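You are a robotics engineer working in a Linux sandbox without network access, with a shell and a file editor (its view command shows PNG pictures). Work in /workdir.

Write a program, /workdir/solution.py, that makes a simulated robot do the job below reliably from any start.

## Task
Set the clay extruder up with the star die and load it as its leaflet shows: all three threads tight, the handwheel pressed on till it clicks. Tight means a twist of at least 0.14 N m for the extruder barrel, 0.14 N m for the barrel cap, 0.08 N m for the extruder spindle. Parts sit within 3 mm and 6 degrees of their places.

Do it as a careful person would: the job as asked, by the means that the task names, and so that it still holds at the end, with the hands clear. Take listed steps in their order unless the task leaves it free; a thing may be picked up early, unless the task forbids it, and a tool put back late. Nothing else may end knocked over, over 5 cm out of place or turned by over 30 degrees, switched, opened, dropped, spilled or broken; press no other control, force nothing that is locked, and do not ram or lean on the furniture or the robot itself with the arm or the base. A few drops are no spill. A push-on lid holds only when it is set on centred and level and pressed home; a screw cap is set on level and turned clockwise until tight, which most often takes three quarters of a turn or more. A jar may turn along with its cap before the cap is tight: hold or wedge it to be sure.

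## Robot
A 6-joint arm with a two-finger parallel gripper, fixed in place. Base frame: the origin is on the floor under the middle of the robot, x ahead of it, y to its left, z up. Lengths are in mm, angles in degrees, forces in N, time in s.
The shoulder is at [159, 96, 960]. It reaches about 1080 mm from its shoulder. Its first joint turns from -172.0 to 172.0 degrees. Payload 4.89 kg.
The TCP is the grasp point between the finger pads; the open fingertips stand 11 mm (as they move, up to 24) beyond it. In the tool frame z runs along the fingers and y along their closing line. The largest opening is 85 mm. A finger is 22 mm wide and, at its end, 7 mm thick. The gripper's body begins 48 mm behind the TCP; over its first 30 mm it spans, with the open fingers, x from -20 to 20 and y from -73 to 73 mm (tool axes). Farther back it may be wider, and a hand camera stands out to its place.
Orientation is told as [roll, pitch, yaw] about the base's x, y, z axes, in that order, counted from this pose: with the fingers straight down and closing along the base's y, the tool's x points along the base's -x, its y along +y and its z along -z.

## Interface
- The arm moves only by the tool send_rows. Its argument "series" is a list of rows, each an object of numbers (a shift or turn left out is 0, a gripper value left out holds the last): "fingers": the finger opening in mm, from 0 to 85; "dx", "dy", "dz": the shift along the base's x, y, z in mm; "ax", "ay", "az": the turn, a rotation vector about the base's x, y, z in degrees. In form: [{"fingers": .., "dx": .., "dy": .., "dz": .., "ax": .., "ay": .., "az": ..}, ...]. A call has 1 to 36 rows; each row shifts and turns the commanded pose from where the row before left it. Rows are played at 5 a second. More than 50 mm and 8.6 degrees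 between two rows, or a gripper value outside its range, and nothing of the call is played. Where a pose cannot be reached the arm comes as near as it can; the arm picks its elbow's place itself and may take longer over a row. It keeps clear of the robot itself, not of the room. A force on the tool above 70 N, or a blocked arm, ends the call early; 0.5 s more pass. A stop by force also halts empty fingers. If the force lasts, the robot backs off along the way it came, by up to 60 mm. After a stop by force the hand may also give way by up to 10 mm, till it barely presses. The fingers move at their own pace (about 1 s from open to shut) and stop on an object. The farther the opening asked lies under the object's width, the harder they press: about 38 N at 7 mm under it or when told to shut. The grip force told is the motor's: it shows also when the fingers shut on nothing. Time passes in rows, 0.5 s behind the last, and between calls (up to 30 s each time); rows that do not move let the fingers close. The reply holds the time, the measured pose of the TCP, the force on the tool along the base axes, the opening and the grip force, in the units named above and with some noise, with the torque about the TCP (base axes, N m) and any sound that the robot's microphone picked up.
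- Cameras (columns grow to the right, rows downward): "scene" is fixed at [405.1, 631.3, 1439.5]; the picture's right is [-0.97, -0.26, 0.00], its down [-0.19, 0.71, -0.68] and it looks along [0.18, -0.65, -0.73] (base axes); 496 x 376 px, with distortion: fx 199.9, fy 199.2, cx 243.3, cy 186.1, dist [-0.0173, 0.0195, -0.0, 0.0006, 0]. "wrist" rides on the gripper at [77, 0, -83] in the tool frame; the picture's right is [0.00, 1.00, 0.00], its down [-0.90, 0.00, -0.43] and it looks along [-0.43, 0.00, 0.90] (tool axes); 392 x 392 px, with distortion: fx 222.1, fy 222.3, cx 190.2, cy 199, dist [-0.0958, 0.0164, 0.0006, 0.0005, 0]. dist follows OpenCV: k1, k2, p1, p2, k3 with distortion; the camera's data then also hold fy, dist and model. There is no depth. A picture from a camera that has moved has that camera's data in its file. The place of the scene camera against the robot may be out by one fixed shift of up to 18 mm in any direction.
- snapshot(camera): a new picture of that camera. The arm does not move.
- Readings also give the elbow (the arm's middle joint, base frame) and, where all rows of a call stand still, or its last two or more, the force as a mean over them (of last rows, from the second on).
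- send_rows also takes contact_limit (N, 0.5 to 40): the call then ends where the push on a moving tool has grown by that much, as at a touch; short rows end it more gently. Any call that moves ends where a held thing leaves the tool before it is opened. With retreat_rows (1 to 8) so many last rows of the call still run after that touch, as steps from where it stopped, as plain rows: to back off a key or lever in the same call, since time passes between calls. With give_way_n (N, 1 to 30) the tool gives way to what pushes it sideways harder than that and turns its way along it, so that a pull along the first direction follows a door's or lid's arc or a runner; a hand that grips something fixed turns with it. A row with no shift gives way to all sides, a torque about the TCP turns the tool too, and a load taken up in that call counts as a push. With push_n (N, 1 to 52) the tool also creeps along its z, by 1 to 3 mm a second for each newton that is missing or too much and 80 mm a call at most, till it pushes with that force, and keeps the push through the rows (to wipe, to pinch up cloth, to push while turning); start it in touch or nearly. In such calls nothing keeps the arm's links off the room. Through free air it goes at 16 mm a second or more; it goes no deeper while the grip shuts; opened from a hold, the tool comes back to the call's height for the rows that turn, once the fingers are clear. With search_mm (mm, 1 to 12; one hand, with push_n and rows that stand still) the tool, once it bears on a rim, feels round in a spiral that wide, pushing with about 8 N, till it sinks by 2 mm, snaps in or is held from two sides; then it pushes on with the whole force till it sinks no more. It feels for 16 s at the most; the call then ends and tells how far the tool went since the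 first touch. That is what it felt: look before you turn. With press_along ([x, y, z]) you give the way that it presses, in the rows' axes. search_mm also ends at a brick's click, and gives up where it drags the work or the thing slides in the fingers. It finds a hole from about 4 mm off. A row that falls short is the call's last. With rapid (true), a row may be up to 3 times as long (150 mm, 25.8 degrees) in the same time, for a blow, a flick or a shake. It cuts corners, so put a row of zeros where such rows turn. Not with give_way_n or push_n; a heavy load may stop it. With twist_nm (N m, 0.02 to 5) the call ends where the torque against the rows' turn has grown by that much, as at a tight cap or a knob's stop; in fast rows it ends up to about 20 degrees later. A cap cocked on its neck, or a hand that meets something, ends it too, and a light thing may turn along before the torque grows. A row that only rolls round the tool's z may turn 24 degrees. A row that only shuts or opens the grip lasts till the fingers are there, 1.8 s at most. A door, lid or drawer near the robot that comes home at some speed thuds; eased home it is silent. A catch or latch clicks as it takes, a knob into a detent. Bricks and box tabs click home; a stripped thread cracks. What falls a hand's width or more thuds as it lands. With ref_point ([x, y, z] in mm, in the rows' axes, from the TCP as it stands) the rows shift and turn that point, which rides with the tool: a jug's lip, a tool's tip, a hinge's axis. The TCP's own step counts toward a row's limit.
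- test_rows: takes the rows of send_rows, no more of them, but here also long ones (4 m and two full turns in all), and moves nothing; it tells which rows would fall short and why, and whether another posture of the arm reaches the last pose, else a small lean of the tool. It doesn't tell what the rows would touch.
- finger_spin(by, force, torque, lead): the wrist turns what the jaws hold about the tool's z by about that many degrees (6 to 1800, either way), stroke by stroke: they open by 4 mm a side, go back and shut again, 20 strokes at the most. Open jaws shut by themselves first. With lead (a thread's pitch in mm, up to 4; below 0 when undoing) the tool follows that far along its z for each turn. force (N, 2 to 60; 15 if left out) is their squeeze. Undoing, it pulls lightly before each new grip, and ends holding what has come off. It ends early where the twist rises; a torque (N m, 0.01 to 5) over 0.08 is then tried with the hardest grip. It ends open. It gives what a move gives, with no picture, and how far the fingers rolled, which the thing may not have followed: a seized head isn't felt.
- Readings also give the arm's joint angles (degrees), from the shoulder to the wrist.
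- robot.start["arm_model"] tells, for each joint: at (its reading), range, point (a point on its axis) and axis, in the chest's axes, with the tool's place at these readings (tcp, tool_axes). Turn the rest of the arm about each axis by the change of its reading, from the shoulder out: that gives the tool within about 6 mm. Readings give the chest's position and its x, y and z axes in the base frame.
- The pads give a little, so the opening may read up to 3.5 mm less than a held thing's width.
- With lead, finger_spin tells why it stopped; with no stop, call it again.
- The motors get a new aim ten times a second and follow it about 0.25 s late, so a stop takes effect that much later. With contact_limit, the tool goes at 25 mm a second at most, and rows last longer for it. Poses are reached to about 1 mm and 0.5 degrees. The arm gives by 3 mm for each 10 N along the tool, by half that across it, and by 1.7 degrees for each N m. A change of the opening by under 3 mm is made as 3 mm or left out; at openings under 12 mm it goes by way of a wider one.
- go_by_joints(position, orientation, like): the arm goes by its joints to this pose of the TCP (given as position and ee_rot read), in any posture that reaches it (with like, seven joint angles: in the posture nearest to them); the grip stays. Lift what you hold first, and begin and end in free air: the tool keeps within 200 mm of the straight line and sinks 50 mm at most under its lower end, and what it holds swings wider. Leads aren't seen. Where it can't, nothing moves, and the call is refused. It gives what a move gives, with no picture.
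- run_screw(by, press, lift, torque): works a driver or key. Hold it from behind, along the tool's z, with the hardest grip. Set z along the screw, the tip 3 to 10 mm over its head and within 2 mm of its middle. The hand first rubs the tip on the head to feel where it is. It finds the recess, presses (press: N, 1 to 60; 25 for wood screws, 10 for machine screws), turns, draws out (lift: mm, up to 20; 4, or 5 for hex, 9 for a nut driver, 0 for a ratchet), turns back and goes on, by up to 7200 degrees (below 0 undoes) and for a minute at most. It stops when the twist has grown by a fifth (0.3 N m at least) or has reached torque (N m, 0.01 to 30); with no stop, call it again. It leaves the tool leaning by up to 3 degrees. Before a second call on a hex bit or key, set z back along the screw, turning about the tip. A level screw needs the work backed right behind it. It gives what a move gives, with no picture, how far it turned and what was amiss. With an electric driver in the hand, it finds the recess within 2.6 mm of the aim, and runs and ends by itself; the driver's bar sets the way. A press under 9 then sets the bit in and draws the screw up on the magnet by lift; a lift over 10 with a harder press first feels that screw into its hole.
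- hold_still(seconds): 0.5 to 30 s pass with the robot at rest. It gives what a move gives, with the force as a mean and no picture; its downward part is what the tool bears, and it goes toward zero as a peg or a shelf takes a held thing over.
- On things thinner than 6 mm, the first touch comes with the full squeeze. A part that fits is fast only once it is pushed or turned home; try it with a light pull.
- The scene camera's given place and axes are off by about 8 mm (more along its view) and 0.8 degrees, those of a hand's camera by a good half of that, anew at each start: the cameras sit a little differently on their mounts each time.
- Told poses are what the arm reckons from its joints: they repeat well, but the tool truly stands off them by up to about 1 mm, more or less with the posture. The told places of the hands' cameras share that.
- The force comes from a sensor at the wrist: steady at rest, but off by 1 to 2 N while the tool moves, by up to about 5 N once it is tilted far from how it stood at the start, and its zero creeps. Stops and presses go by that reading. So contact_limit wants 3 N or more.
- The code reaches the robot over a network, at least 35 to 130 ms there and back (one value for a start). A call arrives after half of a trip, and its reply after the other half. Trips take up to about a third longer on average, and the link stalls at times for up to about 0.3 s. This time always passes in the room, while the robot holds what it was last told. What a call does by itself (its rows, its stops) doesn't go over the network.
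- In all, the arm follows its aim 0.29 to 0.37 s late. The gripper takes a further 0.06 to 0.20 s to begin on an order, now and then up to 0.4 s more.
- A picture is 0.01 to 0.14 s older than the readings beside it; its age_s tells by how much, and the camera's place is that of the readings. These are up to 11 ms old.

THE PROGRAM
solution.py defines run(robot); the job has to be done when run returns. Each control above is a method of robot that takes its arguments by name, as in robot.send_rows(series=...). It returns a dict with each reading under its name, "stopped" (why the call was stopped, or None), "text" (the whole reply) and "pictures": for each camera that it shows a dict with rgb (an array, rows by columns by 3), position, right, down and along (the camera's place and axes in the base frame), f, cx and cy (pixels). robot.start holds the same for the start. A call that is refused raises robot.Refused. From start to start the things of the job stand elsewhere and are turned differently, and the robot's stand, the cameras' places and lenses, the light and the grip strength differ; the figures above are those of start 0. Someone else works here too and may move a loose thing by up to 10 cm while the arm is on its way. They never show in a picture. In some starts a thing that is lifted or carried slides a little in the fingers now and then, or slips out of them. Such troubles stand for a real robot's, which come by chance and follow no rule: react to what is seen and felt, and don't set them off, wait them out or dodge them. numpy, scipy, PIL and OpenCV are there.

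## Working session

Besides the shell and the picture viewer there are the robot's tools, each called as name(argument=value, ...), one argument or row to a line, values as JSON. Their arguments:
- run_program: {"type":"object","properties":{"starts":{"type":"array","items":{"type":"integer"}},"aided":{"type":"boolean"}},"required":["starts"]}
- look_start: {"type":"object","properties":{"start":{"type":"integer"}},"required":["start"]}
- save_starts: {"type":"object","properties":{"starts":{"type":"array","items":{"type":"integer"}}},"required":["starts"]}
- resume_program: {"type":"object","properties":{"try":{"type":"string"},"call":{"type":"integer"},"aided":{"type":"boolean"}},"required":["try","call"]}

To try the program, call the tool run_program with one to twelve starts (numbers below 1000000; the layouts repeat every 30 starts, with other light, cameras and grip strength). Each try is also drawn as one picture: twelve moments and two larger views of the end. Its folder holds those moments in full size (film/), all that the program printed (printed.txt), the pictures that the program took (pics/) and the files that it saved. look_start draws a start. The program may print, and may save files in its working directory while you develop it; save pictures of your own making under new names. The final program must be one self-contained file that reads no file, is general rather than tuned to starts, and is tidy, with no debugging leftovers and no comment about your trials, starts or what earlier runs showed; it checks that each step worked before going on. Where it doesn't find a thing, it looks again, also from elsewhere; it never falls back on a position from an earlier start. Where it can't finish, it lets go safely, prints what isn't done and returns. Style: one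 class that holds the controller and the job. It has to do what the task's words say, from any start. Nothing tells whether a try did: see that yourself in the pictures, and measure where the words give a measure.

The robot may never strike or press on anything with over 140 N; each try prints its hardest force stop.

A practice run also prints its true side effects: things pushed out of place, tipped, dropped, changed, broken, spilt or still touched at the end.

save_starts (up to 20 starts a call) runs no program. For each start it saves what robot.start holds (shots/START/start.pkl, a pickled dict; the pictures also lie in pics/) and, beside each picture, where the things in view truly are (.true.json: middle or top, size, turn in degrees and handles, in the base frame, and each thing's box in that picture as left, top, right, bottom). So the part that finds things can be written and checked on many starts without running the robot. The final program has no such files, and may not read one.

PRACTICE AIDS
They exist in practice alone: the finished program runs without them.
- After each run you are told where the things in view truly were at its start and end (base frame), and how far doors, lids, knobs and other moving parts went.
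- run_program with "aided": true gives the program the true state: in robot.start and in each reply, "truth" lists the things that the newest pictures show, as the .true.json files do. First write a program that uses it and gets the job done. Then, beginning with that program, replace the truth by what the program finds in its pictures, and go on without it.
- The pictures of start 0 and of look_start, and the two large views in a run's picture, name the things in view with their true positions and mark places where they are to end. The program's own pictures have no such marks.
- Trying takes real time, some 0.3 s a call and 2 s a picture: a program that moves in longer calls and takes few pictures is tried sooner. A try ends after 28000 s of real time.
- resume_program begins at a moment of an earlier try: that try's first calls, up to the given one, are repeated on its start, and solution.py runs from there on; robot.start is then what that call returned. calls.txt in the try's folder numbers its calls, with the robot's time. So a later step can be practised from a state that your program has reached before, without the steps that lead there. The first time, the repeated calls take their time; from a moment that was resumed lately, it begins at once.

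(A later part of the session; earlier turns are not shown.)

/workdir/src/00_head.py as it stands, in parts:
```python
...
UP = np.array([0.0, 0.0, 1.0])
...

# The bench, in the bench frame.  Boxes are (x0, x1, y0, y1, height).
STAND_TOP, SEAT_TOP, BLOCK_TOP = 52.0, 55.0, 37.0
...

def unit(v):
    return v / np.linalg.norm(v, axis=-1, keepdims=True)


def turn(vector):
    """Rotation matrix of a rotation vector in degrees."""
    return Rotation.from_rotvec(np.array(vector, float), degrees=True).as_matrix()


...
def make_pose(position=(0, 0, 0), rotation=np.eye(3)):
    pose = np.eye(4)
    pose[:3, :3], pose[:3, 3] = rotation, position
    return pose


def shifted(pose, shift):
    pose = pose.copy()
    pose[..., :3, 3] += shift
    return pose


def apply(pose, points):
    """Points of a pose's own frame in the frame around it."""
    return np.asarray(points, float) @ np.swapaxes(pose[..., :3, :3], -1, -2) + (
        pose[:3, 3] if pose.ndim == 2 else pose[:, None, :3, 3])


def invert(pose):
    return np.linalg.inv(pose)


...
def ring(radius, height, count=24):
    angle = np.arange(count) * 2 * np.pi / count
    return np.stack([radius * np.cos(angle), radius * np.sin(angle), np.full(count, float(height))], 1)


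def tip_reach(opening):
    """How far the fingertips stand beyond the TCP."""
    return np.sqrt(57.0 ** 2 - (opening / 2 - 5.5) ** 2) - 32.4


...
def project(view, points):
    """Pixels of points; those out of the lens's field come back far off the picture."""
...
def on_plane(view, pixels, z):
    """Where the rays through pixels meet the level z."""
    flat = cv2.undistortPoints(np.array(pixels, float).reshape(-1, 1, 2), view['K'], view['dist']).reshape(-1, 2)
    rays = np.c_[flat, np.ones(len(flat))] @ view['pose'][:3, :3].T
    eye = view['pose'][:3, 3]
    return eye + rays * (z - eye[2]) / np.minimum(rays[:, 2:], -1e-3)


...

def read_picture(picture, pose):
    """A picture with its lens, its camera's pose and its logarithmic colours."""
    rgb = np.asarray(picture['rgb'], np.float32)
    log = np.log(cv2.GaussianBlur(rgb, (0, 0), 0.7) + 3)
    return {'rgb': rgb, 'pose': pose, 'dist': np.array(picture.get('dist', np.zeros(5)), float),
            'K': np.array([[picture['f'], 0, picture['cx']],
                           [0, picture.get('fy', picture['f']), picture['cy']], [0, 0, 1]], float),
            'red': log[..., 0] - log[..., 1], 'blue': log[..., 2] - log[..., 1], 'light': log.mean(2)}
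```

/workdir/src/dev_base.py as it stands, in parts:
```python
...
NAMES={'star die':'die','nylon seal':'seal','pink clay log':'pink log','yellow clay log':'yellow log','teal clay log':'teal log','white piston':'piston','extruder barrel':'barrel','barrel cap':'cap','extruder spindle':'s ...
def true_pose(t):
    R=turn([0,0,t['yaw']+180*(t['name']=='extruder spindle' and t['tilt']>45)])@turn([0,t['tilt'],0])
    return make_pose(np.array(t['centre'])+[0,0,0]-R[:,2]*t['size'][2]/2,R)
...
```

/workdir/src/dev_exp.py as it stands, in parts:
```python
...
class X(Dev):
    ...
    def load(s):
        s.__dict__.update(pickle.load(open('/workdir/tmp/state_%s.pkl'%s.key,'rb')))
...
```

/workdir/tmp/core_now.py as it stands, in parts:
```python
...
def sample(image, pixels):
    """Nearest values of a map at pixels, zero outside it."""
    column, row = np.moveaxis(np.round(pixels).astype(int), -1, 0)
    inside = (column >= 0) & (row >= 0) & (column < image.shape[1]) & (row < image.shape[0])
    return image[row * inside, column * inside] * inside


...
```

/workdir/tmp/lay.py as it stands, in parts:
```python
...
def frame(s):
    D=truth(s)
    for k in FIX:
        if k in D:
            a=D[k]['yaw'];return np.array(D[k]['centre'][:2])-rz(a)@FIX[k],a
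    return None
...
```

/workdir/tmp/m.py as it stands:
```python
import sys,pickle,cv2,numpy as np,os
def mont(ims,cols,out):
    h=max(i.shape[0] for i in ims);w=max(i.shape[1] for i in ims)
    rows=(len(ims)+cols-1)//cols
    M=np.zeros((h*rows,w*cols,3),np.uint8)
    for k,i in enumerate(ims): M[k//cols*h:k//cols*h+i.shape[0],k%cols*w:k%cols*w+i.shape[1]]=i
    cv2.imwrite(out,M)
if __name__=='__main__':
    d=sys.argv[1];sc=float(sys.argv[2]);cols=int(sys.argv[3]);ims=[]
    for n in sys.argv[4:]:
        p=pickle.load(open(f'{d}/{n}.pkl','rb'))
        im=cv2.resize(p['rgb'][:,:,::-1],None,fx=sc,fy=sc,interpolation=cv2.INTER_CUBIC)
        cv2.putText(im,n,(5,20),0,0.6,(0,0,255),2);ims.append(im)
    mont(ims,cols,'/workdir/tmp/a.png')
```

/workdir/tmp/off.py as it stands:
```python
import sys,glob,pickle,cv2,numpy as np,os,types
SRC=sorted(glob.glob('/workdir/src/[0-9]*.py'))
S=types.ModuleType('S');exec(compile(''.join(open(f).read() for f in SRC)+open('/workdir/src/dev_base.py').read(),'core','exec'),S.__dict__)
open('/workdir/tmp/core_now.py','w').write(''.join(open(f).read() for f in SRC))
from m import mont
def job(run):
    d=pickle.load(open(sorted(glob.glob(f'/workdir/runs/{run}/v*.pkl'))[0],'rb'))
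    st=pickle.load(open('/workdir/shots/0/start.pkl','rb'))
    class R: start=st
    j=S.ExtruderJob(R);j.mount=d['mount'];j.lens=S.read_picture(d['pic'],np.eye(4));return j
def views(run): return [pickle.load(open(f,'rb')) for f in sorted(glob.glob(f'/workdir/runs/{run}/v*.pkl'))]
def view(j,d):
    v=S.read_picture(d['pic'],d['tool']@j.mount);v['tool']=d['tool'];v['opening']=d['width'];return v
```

View /workdir/tmp/a.png

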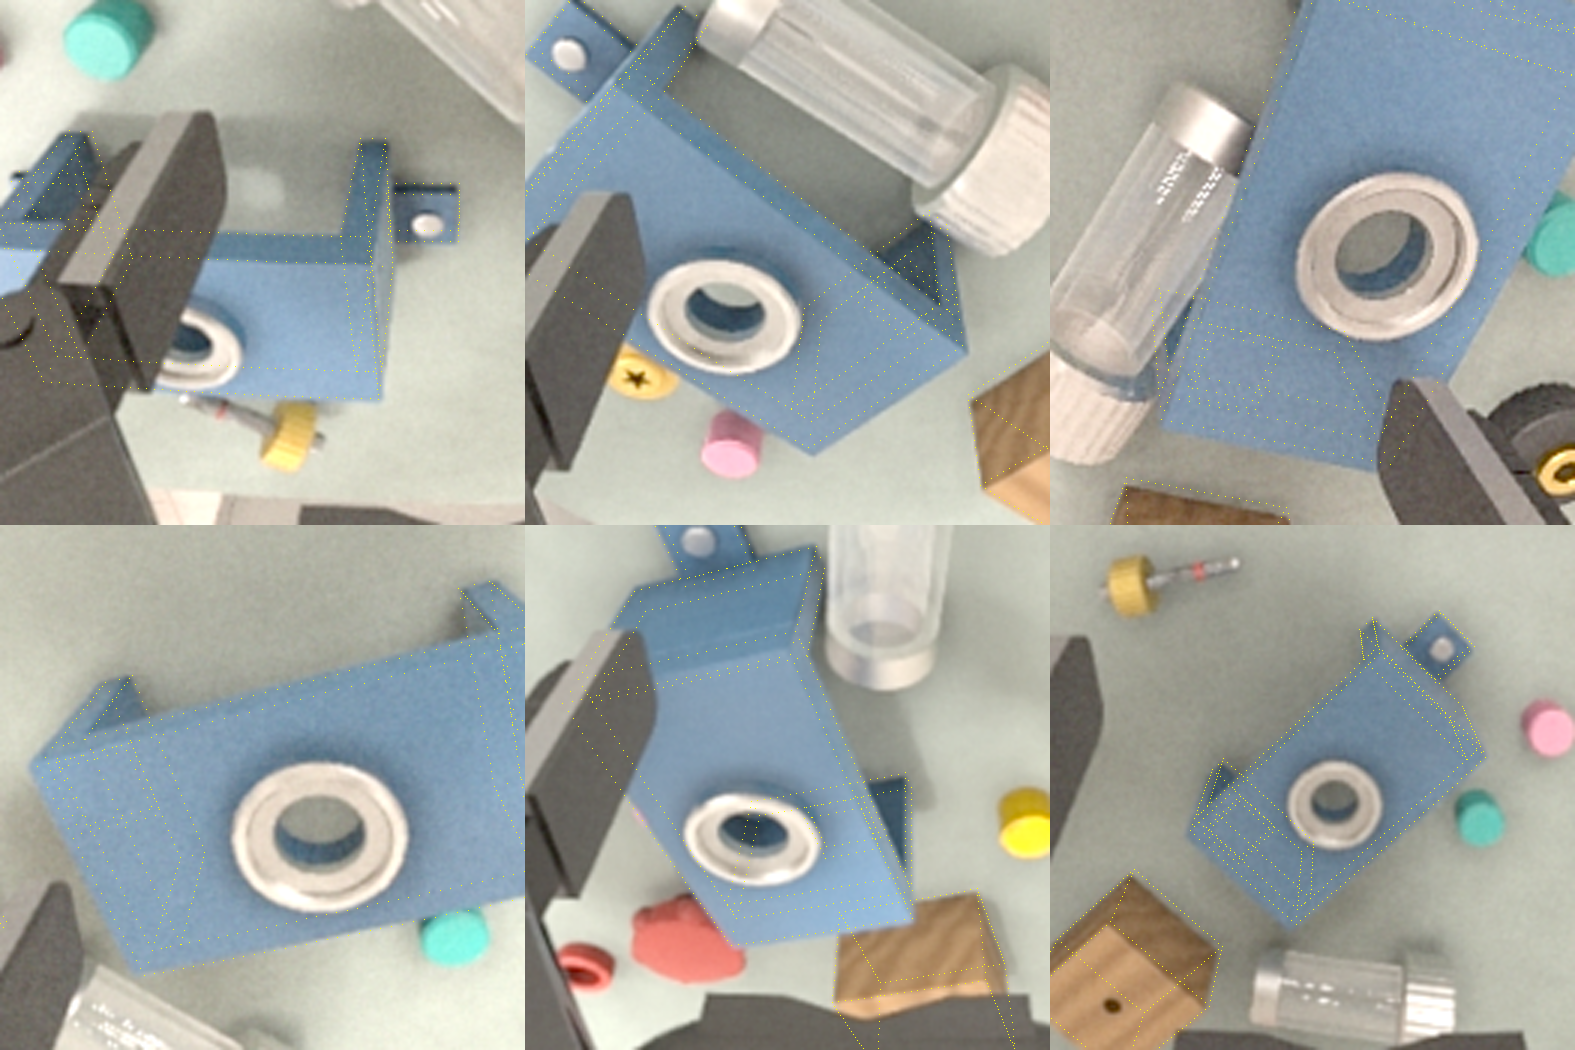

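```bash
cd /workdir/src; mkdir -p old; cp 0*.py 1*.py dev_*.py old/; python3 - <<'E'
s=open('00_head.py').read()
a=s.index("# The bench, in the bench frame."); b=s.index("def unit(v):")
s=s[:a]+'''# The bench, in the bench frame.  Boxes are (x0, x1, y0, y1, z0, z1).
STAND_TOP, SEAT_TOP, BLOCK_TOP = 50.0, 55.0, 37.0
SIDE_WALL, BACK_WALL, FRONT_EDGE, FAR_END = 296.0, 470.0, -200.0, -360.0
LEAFLET_LEFT, LEAFLET_FOOT, LEAFLET_TOP, LEAFLET_LEAN = -205.0, 241.0, 265.0, 28.0
STAND = [(-53, 53, -30, 30, 40, STAND_TOP), (-53, -43, -30, 30, 0, 40), (43, 53, -30, 30, 0, 40),
         (-77, -53, -11, 11, 0, 8), (53, 77, -11, 11, 0, 8)]
BLOCK, BLOCK_HOLE = (120, 180, -20, 40, 0, BLOCK_TOP), (150.0, 10.0, 3.0)
TRAY, TUBS, LIDS = (-425, -235, -8, 238, 0, 25), (-555, -297, -82, -38, 0, 30), (-600, -257, -157, -113, 0, 12)
FURNITURE = np.array([*STAND, BLOCK, TRAY, TUBS, LIDS], float)

# Each part is a stack of coaxial cylinders (radius, from, to), listed from its foot up.
DIE, LOG = [(14.0, 0, 10), (8.5, 10, 13)], [(10.6, 0, 16)]
SHAPES = {
    'die': DIE, 'ribbon die': DIE, 'hair die': DIE,
    'seal': [(14.0, 0, 9)],
    'barrel': [(23.0, 0, 24), (15.5, 24, 90)],
    'pink log': LOG, 'yellow log': LOG, 'teal log': LOG,
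    'piston': [(11.0, 0, 14)],
    'cap': [(20.7, 0, 15), (9.0, 15, 20)],
    'spindle': [(3.8, 0, 40), (13.0, 40, 53), (3.3, 53, 63)],
    'handwheel': [(12.0, 0, 9), (24.5, 9, 21)],
}


'''+s[b:]
a=s.index("def read_picture(")
s=s[:a]
open('00_head.py','w').write(s)
E
cat > 01_vision.py <<'E'
def box(x0, x1, y0, y1, z0, z1):
    return np.array(list(itertools.product((x0, x1), (y0, y1), (z0, z1))), float)


def cylinder(radius, start, end):
    return np.vstack([ring(radius, start), ring(radius, end)])


def mark(colour, cylinders, holes=()):
    return colour, [cylinder(*each) for each in cylinders], [cylinder(*each) for each in holes]


# Colours as logarithms of red and of blue over green, counted from those of the table.
COLOURS = {'red': (1.0, -0.05), 'pink': (0.57, 0.25), 'teal': (-0.85, 0.0), 'blue': (-0.28, 0.33),
           'wood': (0.41, -0.37), 'brass': (0.28, -0.72), 'yellow': (0.3, -1.5)}
GREY, TABLE_COLOUR, UNSEEN = 0.085, np.array([0.0, -0.11]), 0.3

# What a thing looks like: marks, each a colour with the convex solids that show it and those cut out of them.
MARKS = {
    'die': [mark('brass', DIE)],
    'ribbon die': [mark('grey', DIE)],
    'hair die': [mark('black', DIE)],
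    'seal': [mark('red', SHAPES['seal'], [(8.5, 4.5, 4.5)])],
    'barrel': [mark('grey', SHAPES['barrel'])],
    'pink log': [mark('pink', LOG)],
    'yellow log': [mark('yellow', LOG)],
    'teal log': [mark('teal', LOG)],
    'piston': [mark('white', [(11.0, 9, 14)]), mark('grey', SHAPES['piston'])],
    'cap': [mark('black', SHAPES['cap'][:1], SHAPES['cap'][1:]), mark('brass', SHAPES['cap'][1:], [(3.5, 20, 20)])],
    'spindle': [mark('brass', SHAPES['spindle'][1:2]), mark('grey', SHAPES['spindle'][::2], SHAPES['spindle'][1:2])],
    'handwheel': [mark('red', SHAPES['handwheel'])],
    'seat': [mark('not blue', [(17.8, 0, 0)])],
    'block': [('wood', [box(*BLOCK)], [])],
    'bench': [('blue', [box(*each) for each in STAND], [ring(17.8, SEAT_TOP)]), ('wood', [box(*BLOCK)], [])],
}


def ramp(values, start, end):
    return np.clip((values - start) / (end - start), 0, 1)


def read_picture(picture, pose):
    """A picture with its lens, its camera's pose and its logarithmic colours."""
    log = np.log(cv2.GaussianBlur(np.asarray(picture['rgb'], np.float32), (0, 0), 0.7) + 3)
    return {'pose': pose, 'dist': np.array(picture.get('dist', np.zeros(5)), float),
            'K': np.array([[picture['f'], 0, picture['cx']],
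                           [0, picture.get('fy', picture['f']), picture['cy']], [0, 0, 1]], float),
            'tint': log[..., ::2] - log[..., 1:2], 'light': log.mean(2)}


def colour_maps(view, table_colour):
    """For each colour, how much of it each pixel shows, from 0 to 1."""
    tint, maps = (view['tint'] - table_colour).astype(np.float32), {}
    red, blue = tint[..., 0], tint[..., 1]
    for name, (r, b) in COLOURS.items():
        size = np.hypot(r, b)
        along, across = (red * r + blue * b) / size, np.abs(red * b - blue * r) / size
        maps[name] = ramp(along / size, 0.1, 0.75) * ramp(across / (0.06 + 0.14 * np.abs(along)), 1.5, 0.9)
    maps['yellow'] *= ramp(-blue, 0.8, 1.15)
    maps['brass'] *= ramp(-blue, 1.3, 1.0)
    maps['not blue'] = 1 - maps['blue']
    maps['grey'] = np.clip(red / GREY, -0.4, 1.2) * ramp(np.hypot(red - GREY, blue), 0.2, 0.13)
    maps['table'] = ramp(np.linalg.norm(cv2.GaussianBlur(tint, (0, 0), 1.2), axis=2), 0.06, 0.025)
    weight = maps['table'] * (view['light'] > np.median(view['light']) - 0.7) + 1e-3
    light = view['light'] - cv2.GaussianBlur(view['light'] * weight, (0, 0), 14) / cv2.GaussianBlur(weight, (0, 0), 14)
    plain = ramp(np.hypot(red - GREY, blue), 0.35, 0.2)
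    maps['white'], maps['black'] = plain * ramp(light, 0.1, 0.35), plain * ramp(light, -0.25, -0.55)
    return {name: values.astype(np.float32) for name, values in maps.items()}


def draw(outlines, corner, size, fine=4):
    """How much of each pixel of a window the convex hulls of some sets of pixels cover."""
    canvas = np.zeros(np.multiply(size[::-1], fine), np.uint8)
    for pixels in outlines:
        pixels = (pixels[pixels[:, 0] > -1e3] - corner + 0.5) * fine - 0.5
        if len(pixels) > 2:
            cv2.fillConvexPoly(canvas, cv2.convexHull(np.round(pixels * 8).astype(np.int32)), 255, shift=3)
    return cv2.resize(canvas, tuple(size), interpolation=cv2.INTER_AREA).astype(np.float32) / 255


def grow(mask, pixels):
    return cv2.dilate(mask, cv2.getStructuringElement(cv2.MORPH_ELLIPSE, (2 * pixels + 1,) * 2))


def covered(view, solids, margin=1):
    """Mask of what convex solids, each given by its points, cover in a picture."""
    return grow(draw([project(view, each) for each in solids], 0, view['light'].shape[::-1], 1), margin) > 0


def hand_solids(opening):
    """What the hand's camera sees of the hand, as convex solids in the tool frame."""
    half, tip = opening / 2, tip_reach(opening)
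    pad, back = box(-11, 11, half, half + 7.5, tip - 38, tip), box(-8, 8, half + 4, half + 14.5, tip - 38, tip - 6)
    link = np.vstack([box(-19, 19, half + 0.5, half + 17, tip - 48, tip - 38), box(-19, 19, 6, 20, -66, -66)])
    crank = np.vstack([box(-14, 14, half + 10, half + 34, tip - 41, tip - 41), box(-14, 14, 50, 73, -70, -70)])
    return [box(-19, 19, -40, 40, -70, -47)] + [
        solid * [1, side, 1] for solid in (pad, back, link, crank) for side in (-1, 1)]


def middle(name):
    """The middle of a thing's first mark, in its own frame."""
    return MARKS[name][0][1][0].mean(0)


def match(view, name, pose, reach):
    """Slide a thing level, by up to reach pixels, to where its marks fit a picture best.

    A mark scores by how much more of its colour lies inside it than just around it.  Returns (score, pose).
    """
    marks = [(colour, *[[project(view, apply(pose, solid)) for solid in solids] for solids in groups])
             for colour, *groups in MARKS[name]]
    pixels = np.vstack([outline for _, outlines, _ in marks for outline in outlines])
    if pixels.min() < -300 or pixels.max() > 800:
        return 0.0, pose
    band = int(np.clip(np.ptp(pixels, axis=0).min() / 9, 2, 4))
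    corner = np.floor(pixels.min(0)).astype(int) - band - 1
    size = np.ceil(pixels.max(0)).astype(int) + band + 2 - corner
    offset = np.c_[np.eye(2), reach - corner]
    scores = 0
    for colour, solids, holes in marks:
        inside = draw(solids, corner, size) * (1 - draw(holes, corner, size))
        around = grow(inside, band) - inside
        window = cv2.warpAffine(view['maps'][colour], offset, tuple(size + 2 * reach), borderValue=UNSEEN)
        kernel = inside / (inside.sum() + 1e-3) - around / (around.sum() + 1e-3)
        scores = scores + cv2.matchTemplate(window, kernel, cv2.TM_CCORR) / len(marks)
    row, column = np.unravel_index(scores[1:-1, 1:-1].argmax(), (2 * reach - 1,) * 2)
    peak = scores[row:row + 3, column:column + 3]
    shift = np.array([column + summit(*peak[1]), row + summit(*peak[:, 1])]) + 1 - reach
    centre = apply(pose, middle(name))
    start, end = on_plane(view, project(view, centre) + [0 * shift, shift], centre[2])
    return float(peak[1, 1]), shifted(pose, end - start)


def summit(before, at, after):
    """Where a parabola through three evenly spaced values has its top, from -1 to 1."""
    return float(np.clip((after - before) / max(2 * (2 * at - before - after), 1e-6), -1, 1))


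def spun(pose, angle, about):
    """A pose turned about the plumb line through a point."""
    return make_pose(about, turn(UP * angle)) @ shifted(pose, -np.asarray(about))


def refine(view, name, pose, turning):
    """Match a thing closely, turning it too if asked.  Returns (score, pose)."""
    score, pose = match(view, name, pose, 4)
    for step in (10, 6, 4, 3) if turning else ():
        centre = apply(pose, middle(name))
        scores = [match(view, name, spun(pose, side * step, centre), 4)[0] for side in (-1, 1)]
        score, pose = match(view, name, spun(pose, step * summit(scores[0], score, scores[1]), centre), 4)
    for _ in range(2):
        score, pose = match(view, name, pose, 2)
    return score, pose


def candidates(view, name, tilt, height, turning, count=5):
    """Matches (score, pose) for a thing that rests at a tilt with its origin at a height."""
    blobs = cv2.GaussianBlur(view['maps'][MARKS[name][0][0]], (0, 0), 3.5)
    rows, columns = np.nonzero((blobs >= grow(blobs, 9)) & (blobs > UNSEEN + 0.06))
    rest = make_pose(UP * height, turn([0, tilt, 0]))
    centre = apply(rest, middle(name))
    order = np.argsort(-blobs[rows, columns])[:2 * count]
    found = []
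    for spot in on_plane(view, np.c_[columns, rows][order], centre[2]) if len(order) else ():
        pose = shifted(rest, spot - centre)
        reach = int(np.clip(2500 / np.linalg.norm(spot - view['pose'][:3, 3]), 4, 25)) * (2 if turning else 1)
        found.append(max((match(view, name, spun(pose, yaw, spot), reach) for yaw in range(0, 360 if turning else 1, 20)),
                         key=lambda each: each[0]))
    found.sort(key=lambda each: -each[0])
    return [refine(view, name, pose, turning) for score, pose in found[:count] if score > 0.25]


E
cat > ../tmp/d1.py <<'E'
from off import *
import time
np.set_printoptions(suppress=True,linewidth=200,precision=2)
M=pickle.load(open('mounts.pkl','rb'))
def prep(j,d,b,table=None,foot=200):
    v=view(j,d)
    H,W=v['light'].shape
    P=S.apply(S.invert(b),S.on_plane(v,np.mgrid[:H,:W][::-1].reshape(2,-1).T,740)).reshape(H,W,3)
    seen=(P[...,0]>-360)&(P[...,0]<294)&(P[...,1]>-198)&(P[...,1]<foot)
    hand=S.covered(v,[S.apply(v['tool'],s) for s in S.hand_solids(v['opening'])],4)
    seen&=~hand
    if table is None: table=np.median(v['tint'][seen],0)
    v['raw']=S.colour_maps(v,table)
    seen&=~S.covered(v,[S.apply(b,S.box(*x)) for x in S.FURNITURE]+[S.apply(b,S.cylinder(18,50,55))],1)
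    v['maps']={k:np.where(seen,m,np.float32(S.UNSEEN)) for k,m in v['raw'].items()};v['seen']=seen
    return v,table
REST={'barrel':(95.5,755+9),'spindle':(90,753)}
if __name__=='__main__':
  R={};F={};t0=time.time();n=0
  for r in list(M)[int(sys.argv[1])::2]:
    j=job(r);j.mount=M[r];V=views(r);b=V[-1]['bench'];table=None;T={}
    for i,d in enumerate(V):
        for t in d['truth']:
            if t['name'] in S.NAMES: T[S.NAMES[t['name']]]=S.true_pose(t)
        if i in (6,8,9,10,13,15,17): continue
        v,table=prep(j,d,b,table,195 if r[-2:] in ('t1','35','38','39') else 235);n+=1
        for name in S.SHAPES:
            tilt,h=REST.get(name,(0,740));C=S.candidates(v,name,tilt,h,tilt>0)
            c=lambda P:S.apply(P,[0,0,S.SHAPES[name][-1][2]/2])
            vis=0
            if name in T:
                m=S.covered(v,[S.apply(T[name],S.cylinder(*x)) for x in S.SHAPES[name]],0);px=S.project(v,S.apply(T[name],np.vstack([S.cylinder(*x) for x in S.SHAPES[name]])))
                vis=v['seen'][m].mean() if m.any() and px.min()>0 and px.max()<391 else 0
            hit=False
            for s,P in C:
                if name in T and np.linalg.norm((c(P)-c(T[name]))[:2])<8 and P[:3,2]@T[name][:3,2]>.9:
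                    if not hit and vis>.9: R.setdefault(name,[]).append([s,*(c(P)-c(T[name]))[:2],np.degrees(np.cross(P[:3,2],T[name][:3,2])[2]),np.linalg.norm(c(P)-v['pose'][:3,3])])
                    hit=True
                else:
                    near=min(T,key=lambda k:np.linalg.norm((S.apply(T[k],S.middle(k))-S.apply(P,S.middle(name)))[:2]));dd=np.linalg.norm((S.apply(T[near],S.middle(near))-S.apply(P,S.middle(name)))[:2])
                    F.setdefault(name,[]).append((round(s,2),near if dd<30 else tuple(S.apply(S.invert(b),c(P))[:2].round().tolist()),r[-2:],i+1))
            if vis>.9 and not hit: print('miss',r,i+1,name,round(np.linalg.norm(c(T[name])-v['pose'][:3,3])))
  print((time.time()-t0)/n)
  for k,a in R.items():
    a=np.array(a);e=np.hypot(a[:,1],a[:,2]);print('%-11s'%k,len(a),'score',np.percentile(a[:,0],[0,5,50]),'err',np.percentile(e,[50,95,100]),'yaw',np.percentile(abs(a[:,3]),[50,100]))
    print('      false',sorted(F.get(k,[]),key=lambda x:-x[0])[:4])
E
sed -i "s/v=S.read_picture(d\['pic'\],d\['tool'\]@j.mount);/&v['rgb']=np.asarray(d['pic']['rgb'],np.float32);/" ../tmp/off.py
cd ../tmp; export OMP_NUM_THREADS=1 OPENBLAS_NUM_THREADS=1; python3 d1.py 0 > o0.txt 2>&1 & python3 d1.py 1 > o1.txt 2>&1; wait; cat o0.txt o1.txt
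```

```text
miss 006_start1 1 cap 438
miss 006_start1 6 seal 207
miss 006_start1 12 seal 308
miss 007_start30 5 cap 328
miss 007_start30 13 cap 164
miss 007_start38 1 cap 380
miss 007_start41 13 seal 207
miss 007_start41 15 seal 267
miss 007_start41 20 seal 214
miss 007_start48 20 ribbon die 186
miss 007_start50 1 cap 380
miss 007_start50 2 barrel 299
miss 007_start50 6 die 320
miss 007_start50 8 seal 276
miss 007_start50 12 yellow log 350
miss 007_start50 12 piston 371
0.5346050466809954
die         51 score [0.53 0.62 0.76] err [1.18 3.34 6.24] yaw [0. 0.]
      false [(0.8, 'spindle', 't1', 21), (0.8, 'spindle', 't1', 21), (0.74, 'spindle', '33', 21), (0.74, 'spindle', '33', 21)]
ribbon die  43 score [0.38 0.62 0.77] err [2.04 6.16 7.74] yaw [0. 0.]
      false [(0.87, 'hair die', '38', 20), (0.87, 'hair die', '38', 20), (0.83, 'hair die', '38', 13), (0.83, 'hair die', '38', 13)]
hair die    26 score [0.71 0.81 0.88] err [1.49 3.83 4.64] yaw [0. 0.]
      false [(0.58, 'cap', '48', 21), (0.54, 'cap', '48', 8), (0.49, 'cap', '30', 17), (0.46, 'cap', '30', 6)]
seal        29 score [0.55 0.55 0.63] err [1.1  5.28 7.77] yaw [0. 0.]
      false [(0.27, 'handwheel', '33', 1), (0.26, (-340.0, -135.0), 't1', 1), (0.26, (-341.0, -139.0), '33', 1)]
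pink log    51 score [0.66 0.68 0.77] err [1.38 3.87 7.82] yaw [0. 0.]
      false []
yellow log  42 score [0.42 0.45 0.68] err [1.48 4.58 6.17] yaw [0. 0.]
      false [(0.53, 'yellow log', '50', 12), (0.29, 'yellow log', '50', 15)]
teal log    52 score [0.75 0.76 0.81] err [0.95 3.45 3.85] yaw [0. 0.]
      false []
piston      30 score [0.69 0.69 0.77] err [1.2  5.01 6.29] yaw [0. 0.]
      false [(0.7, 'piston', '50', 12), (0.54, 'ribbon die', '48', 17), (0.5, (-42.0, 50.0), '48', 21), (0.49, 'ribbon die', 't1', 15)]
spindle     43 score [0.51 0.52 0.6 ] err [1.28 3.74 6.93] yaw [1.42 5.61]
      false [(0.45, 'die', '30', 12), (0.45, 'die', '48', 4), (0.44, 'die', '30', 5), (0.43, 'die', '38', 12)]
handwheel   42 score [0.41 0.76 0.83] err [1.22 3.54 7.19] yaw [0. 0.]
      false [(0.44, (-344.0, -133.0), 't1', 2), (0.42, (-343.0, -129.0), 't1', 1), (0.41, (-343.0, -133.0), '33', 1), (0.4, (-346.0, -134.0), '33', 2)]
cap         32 score [0.56 0.62 0.74] err [1.47 2.89 5.45] yaw [0. 0.]
      false [(0.34, 'spindle', '41', 12), (0.32, 'spindle', '50', 12), (0.32, 'spindle', '50', 12), (0.29, 'spindle', '30', 4)]
barrel      26 score [0.43 0.45 0.57] err [1.8  5.6  7.08] yaw [1.73 8.03]
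      false [(0.66, (-2.0, 59.0), '48', 5), (0.64, (-6.0, 59.0), '48', 4), (0.64, (-6.0, 59.0), '48', 4), (0.6, (-1.0, 59.0), '48', 21)]
miss 006_start4 1 yellow log 384
miss 006_start4 1 cap 457
miss 006_start4 2 cap 297
miss 006_start4 17 seal 203
miss 007_start32 1 cap 434
miss 007_start32 5 cap 341
miss 007_start32 17 cap 159
miss 007_start32 19 cap 170
miss 007_start35 1 cap 387
miss 007_start35 4 cap 294
miss 007_start35 5 cap 347
miss 007_start35 6 cap 186
miss 007_start39 4 cap 372
miss 007_start39 6 seal 192
miss 007_start39 12 seal 293
miss 007_start46 1 spindle 439
miss 007_start46 5 cap 332
miss 007_start46 12 cap 246
miss 007_start46 19 ribbon die 233
miss 007_start49 2 cap 322
miss 007_start49 3 cap 322
miss 007_start49 17 piston 162
miss 007_start53 12 cap 255
miss 007_start53 15 ribbon die 160
0.5145738306499663
die         40 score [0.39 0.62 0.77] err [1.53 3.62 3.76] yaw [0. 0.]
      false [(0.75, 'spindle', '32', 8), (0.74, 'spindle', '32', 6), (0.73, 'spindle', '35', 22), (0.73, 'spindle', '49', 15)]
ribbon die  45 score [0.31 0.47 0.75] err [2.54 7.26 7.54] yaw [0. 0.]
      false [(0.83, 'hair die', '32', 2), (0.81, 'piston', '46', 13), (0.79, 'hair die', 't4', 17), (0.79, 'hair die', 't4', 17)]
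hair die    26 score [0.7  0.75 0.86] err [1.78 4.54 5.57] yaw [0. 0.]
      false [(0.57, 'cap', '46', 21), (0.49, (268.0, -183.0), '46', 2), (0.49, 'cap', '53', 3), (0.46, 'cap', '39', 12)]
seal        25 score [0.49 0.53 0.62] err [1.97 5.22 5.79] yaw [0. 0.]
      false [(0.28, 'handwheel', '35', 22), (0.23, 'handwheel', '32', 21)]
pink log    56 score [0.63 0.64 0.75] err [1.35 4.38 6.14] yaw [0. 0.]
      false []
teal log    53 score [0.67 0.72 0.79] err [1.58 4.31 7.07] yaw [0. 0.]
      false []
spindle     33 score [0.48 0.52 0.6 ] err [1.82 3.29 4.54] yaw [1.53 4.36]
      false [(0.58, 'spindle', '46', 1), (0.45, 'die', 't4', 6), (0.45, 'die', 't4', 6), (0.43, 'die', '53', 3)]
handwheel   39 score [0.51 0.78 0.83] err [1.37 2.51 5.87] yaw [0. 0.]
      false [(0.41, (-346.0, -135.0), '32', 2), (0.4, (-346.0, -133.0), '35', 2), (0.39, (-348.0, -135.0), 't4', 2), (0.39, (-347.0, -135.0), '49', 2)]
yellow log  42 score [0.33 0.55 0.69] err [1.45 4.31 6.72] yaw [0. 0.]
      false []
piston      32 score [0.57 0.6  0.7 ] err [1.75 3.67 5.29] yaw [0. 0.]
      false [(0.55, 'ribbon die', '39', 13), (0.55, 'ribbon die', '39', 13), (0.51, 'ribbon die', '32', 21), (0.48, 'ribbon die', '35', 6)]
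cap         25 score [0.6  0.62 0.74] err [1.26 3.89 5.21] yaw [0. 0.]
      false [(0.29, 'spindle', '39', 22), (0.27, 'spindle', '46', 22), (0.27, 'spindle', '53', 6), (0.26, 'spindle', '53', 3)]
barrel      19 score [0.45 0.45 0.68] err [1.33 2.51 3.13] yaw [0.84 2.37]
      false [(0.59, (47.0, 75.0), '39', 1), (0.59, (44.0, 73.0), '39', 5), (0.58, (-130.0, 35.0), '32', 13), (0.58, (-130.0, 35.0), '32', 13)]
```

```bash
cd /workdir/tmp; cat > d2.py <<'E'
from d1 import *
ims=[]
for r,i in eval(sys.argv[1]):
    r=[x for x in M if x.endswith('start%d'%r)][0]
    j=job(r);j.mount=M[r];V=views(r);b=V[-1]['bench']
    _,table=prep(j,V[0],b);v,_=prep(j,V[i-1],b,table,235)
    ims.append(v['rgb'][:,:,::-1].astype(np.uint8))
    for tri in sys.argv[2:]:
        ims.append((np.dstack([v['maps'][k] for k in tri.split(',')][::-1]).clip(0,1)*255).astype(np.uint8))
mont(ims,len(sys.argv)-1,'a.png')
E
python3 d2.py "(30,5),(32,17),(46,13)" grey,grey,grey black,white,brass red,yellow,teal
```

```text
(no output)
```

View /workdir/tmp/a.png

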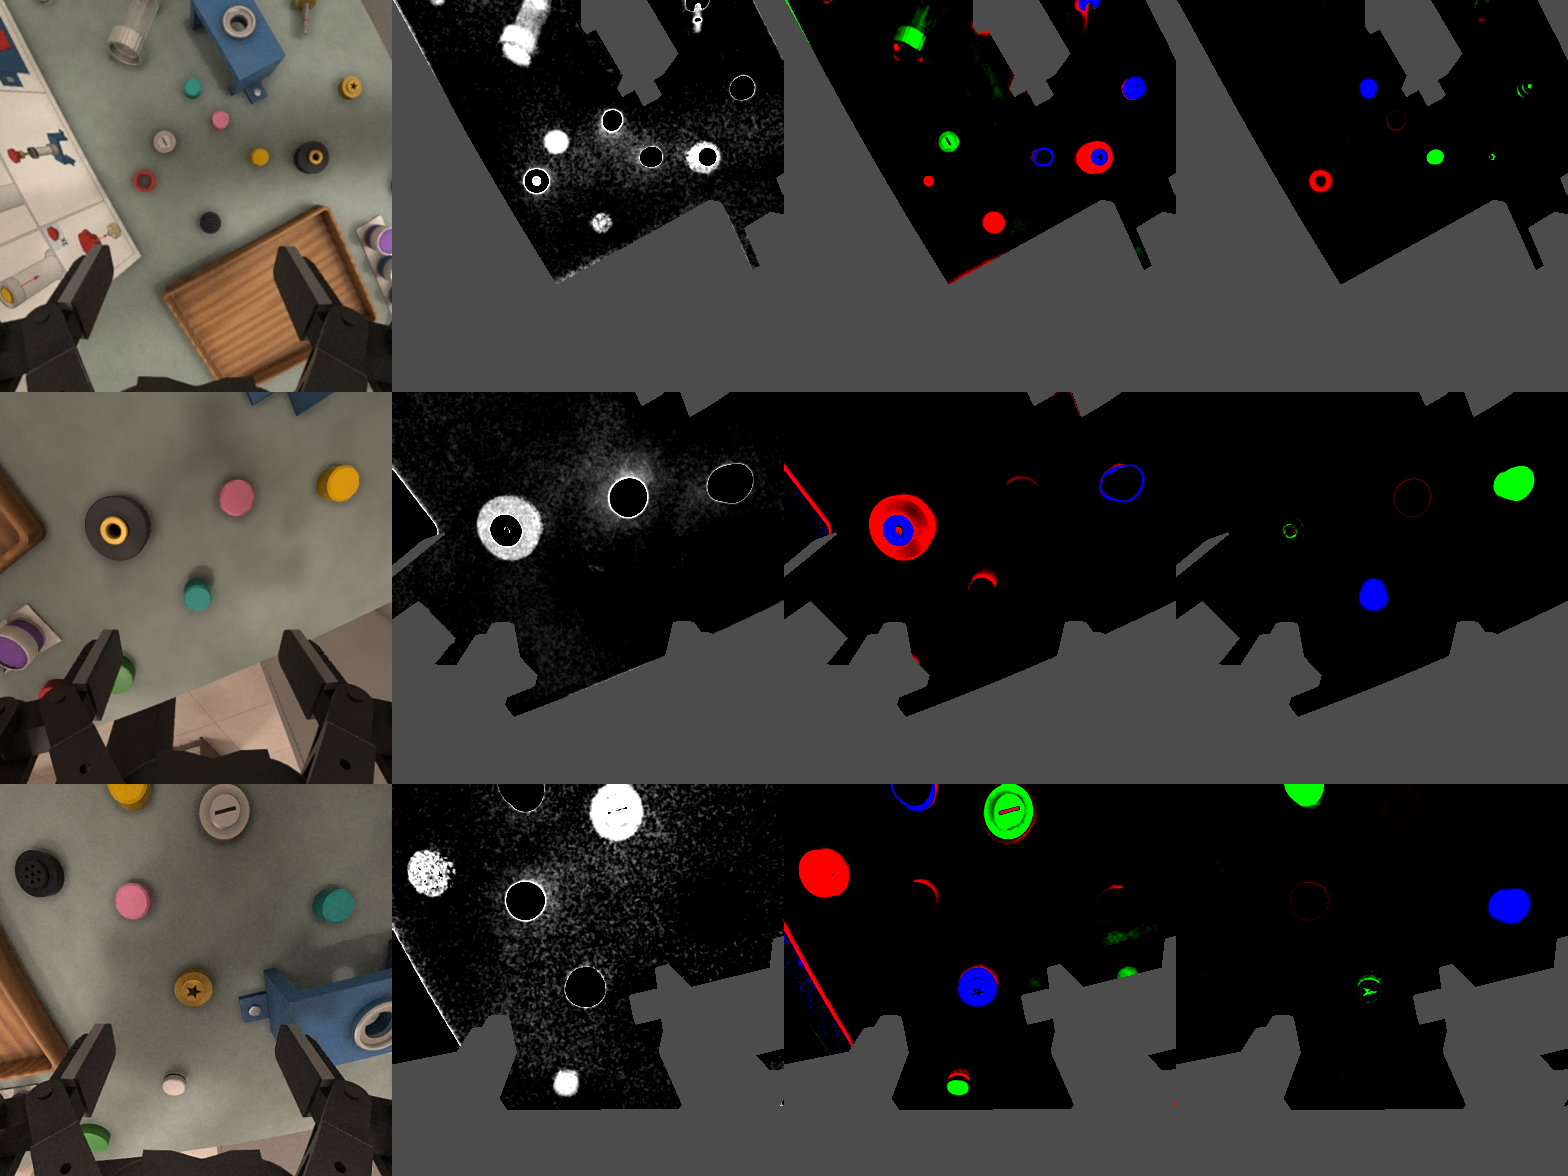

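```bash
cd /workdir/tmp; cat > d3.py <<'E'
from d1 import *
ST={}
for r in M:
    j=job(r);j.mount=M[r];V=views(r);b=V[-1]['bench'];table=None
    for i,d in enumerate(V):
        v,table=prep(j,d,b,table)
        w=v['raw']['table']*(v['light']>np.median(v['light'])-.7)+1e-3
        L=v['light']-cv2.GaussianBlur(v['light']*w,(0,0),14)/cv2.GaussianBlur(w,(0,0),14)
        for t in d['truth']:
            n=S.NAMES.get(t['name'])
            if n in ('piston','ribbon die','cap','hair die'):
                px=S.project(v,S.apply(S.true_pose(t),S.ring({'piston':5,'cap':15}.get(n,8),{'piston':14,'cap':15}.get(n,12),12)))
                if S.sample(v['seen'],px).all(): ST.setdefault(n,[]).append(np.median(S.sample(L,px)))
for k,a in ST.items(): print(k,len(a),np.percentile(a,[0,3,10,50,90,97,100]))
E
python3 d3.py
```

```text
piston 116 [-1.2   0.39  0.46  0.51  0.57  0.61  0.65]
cap 105 [-1.   -0.94 -0.88 -0.76 -0.57 -0.48 -0.4 ]
ribbon die 145 [0.06 0.09 0.13 0.21 0.39 0.5  0.55]
hair die 80 [-1.51 -1.46 -1.42 -1.28 -1.05 -0.98 -0.78]
```

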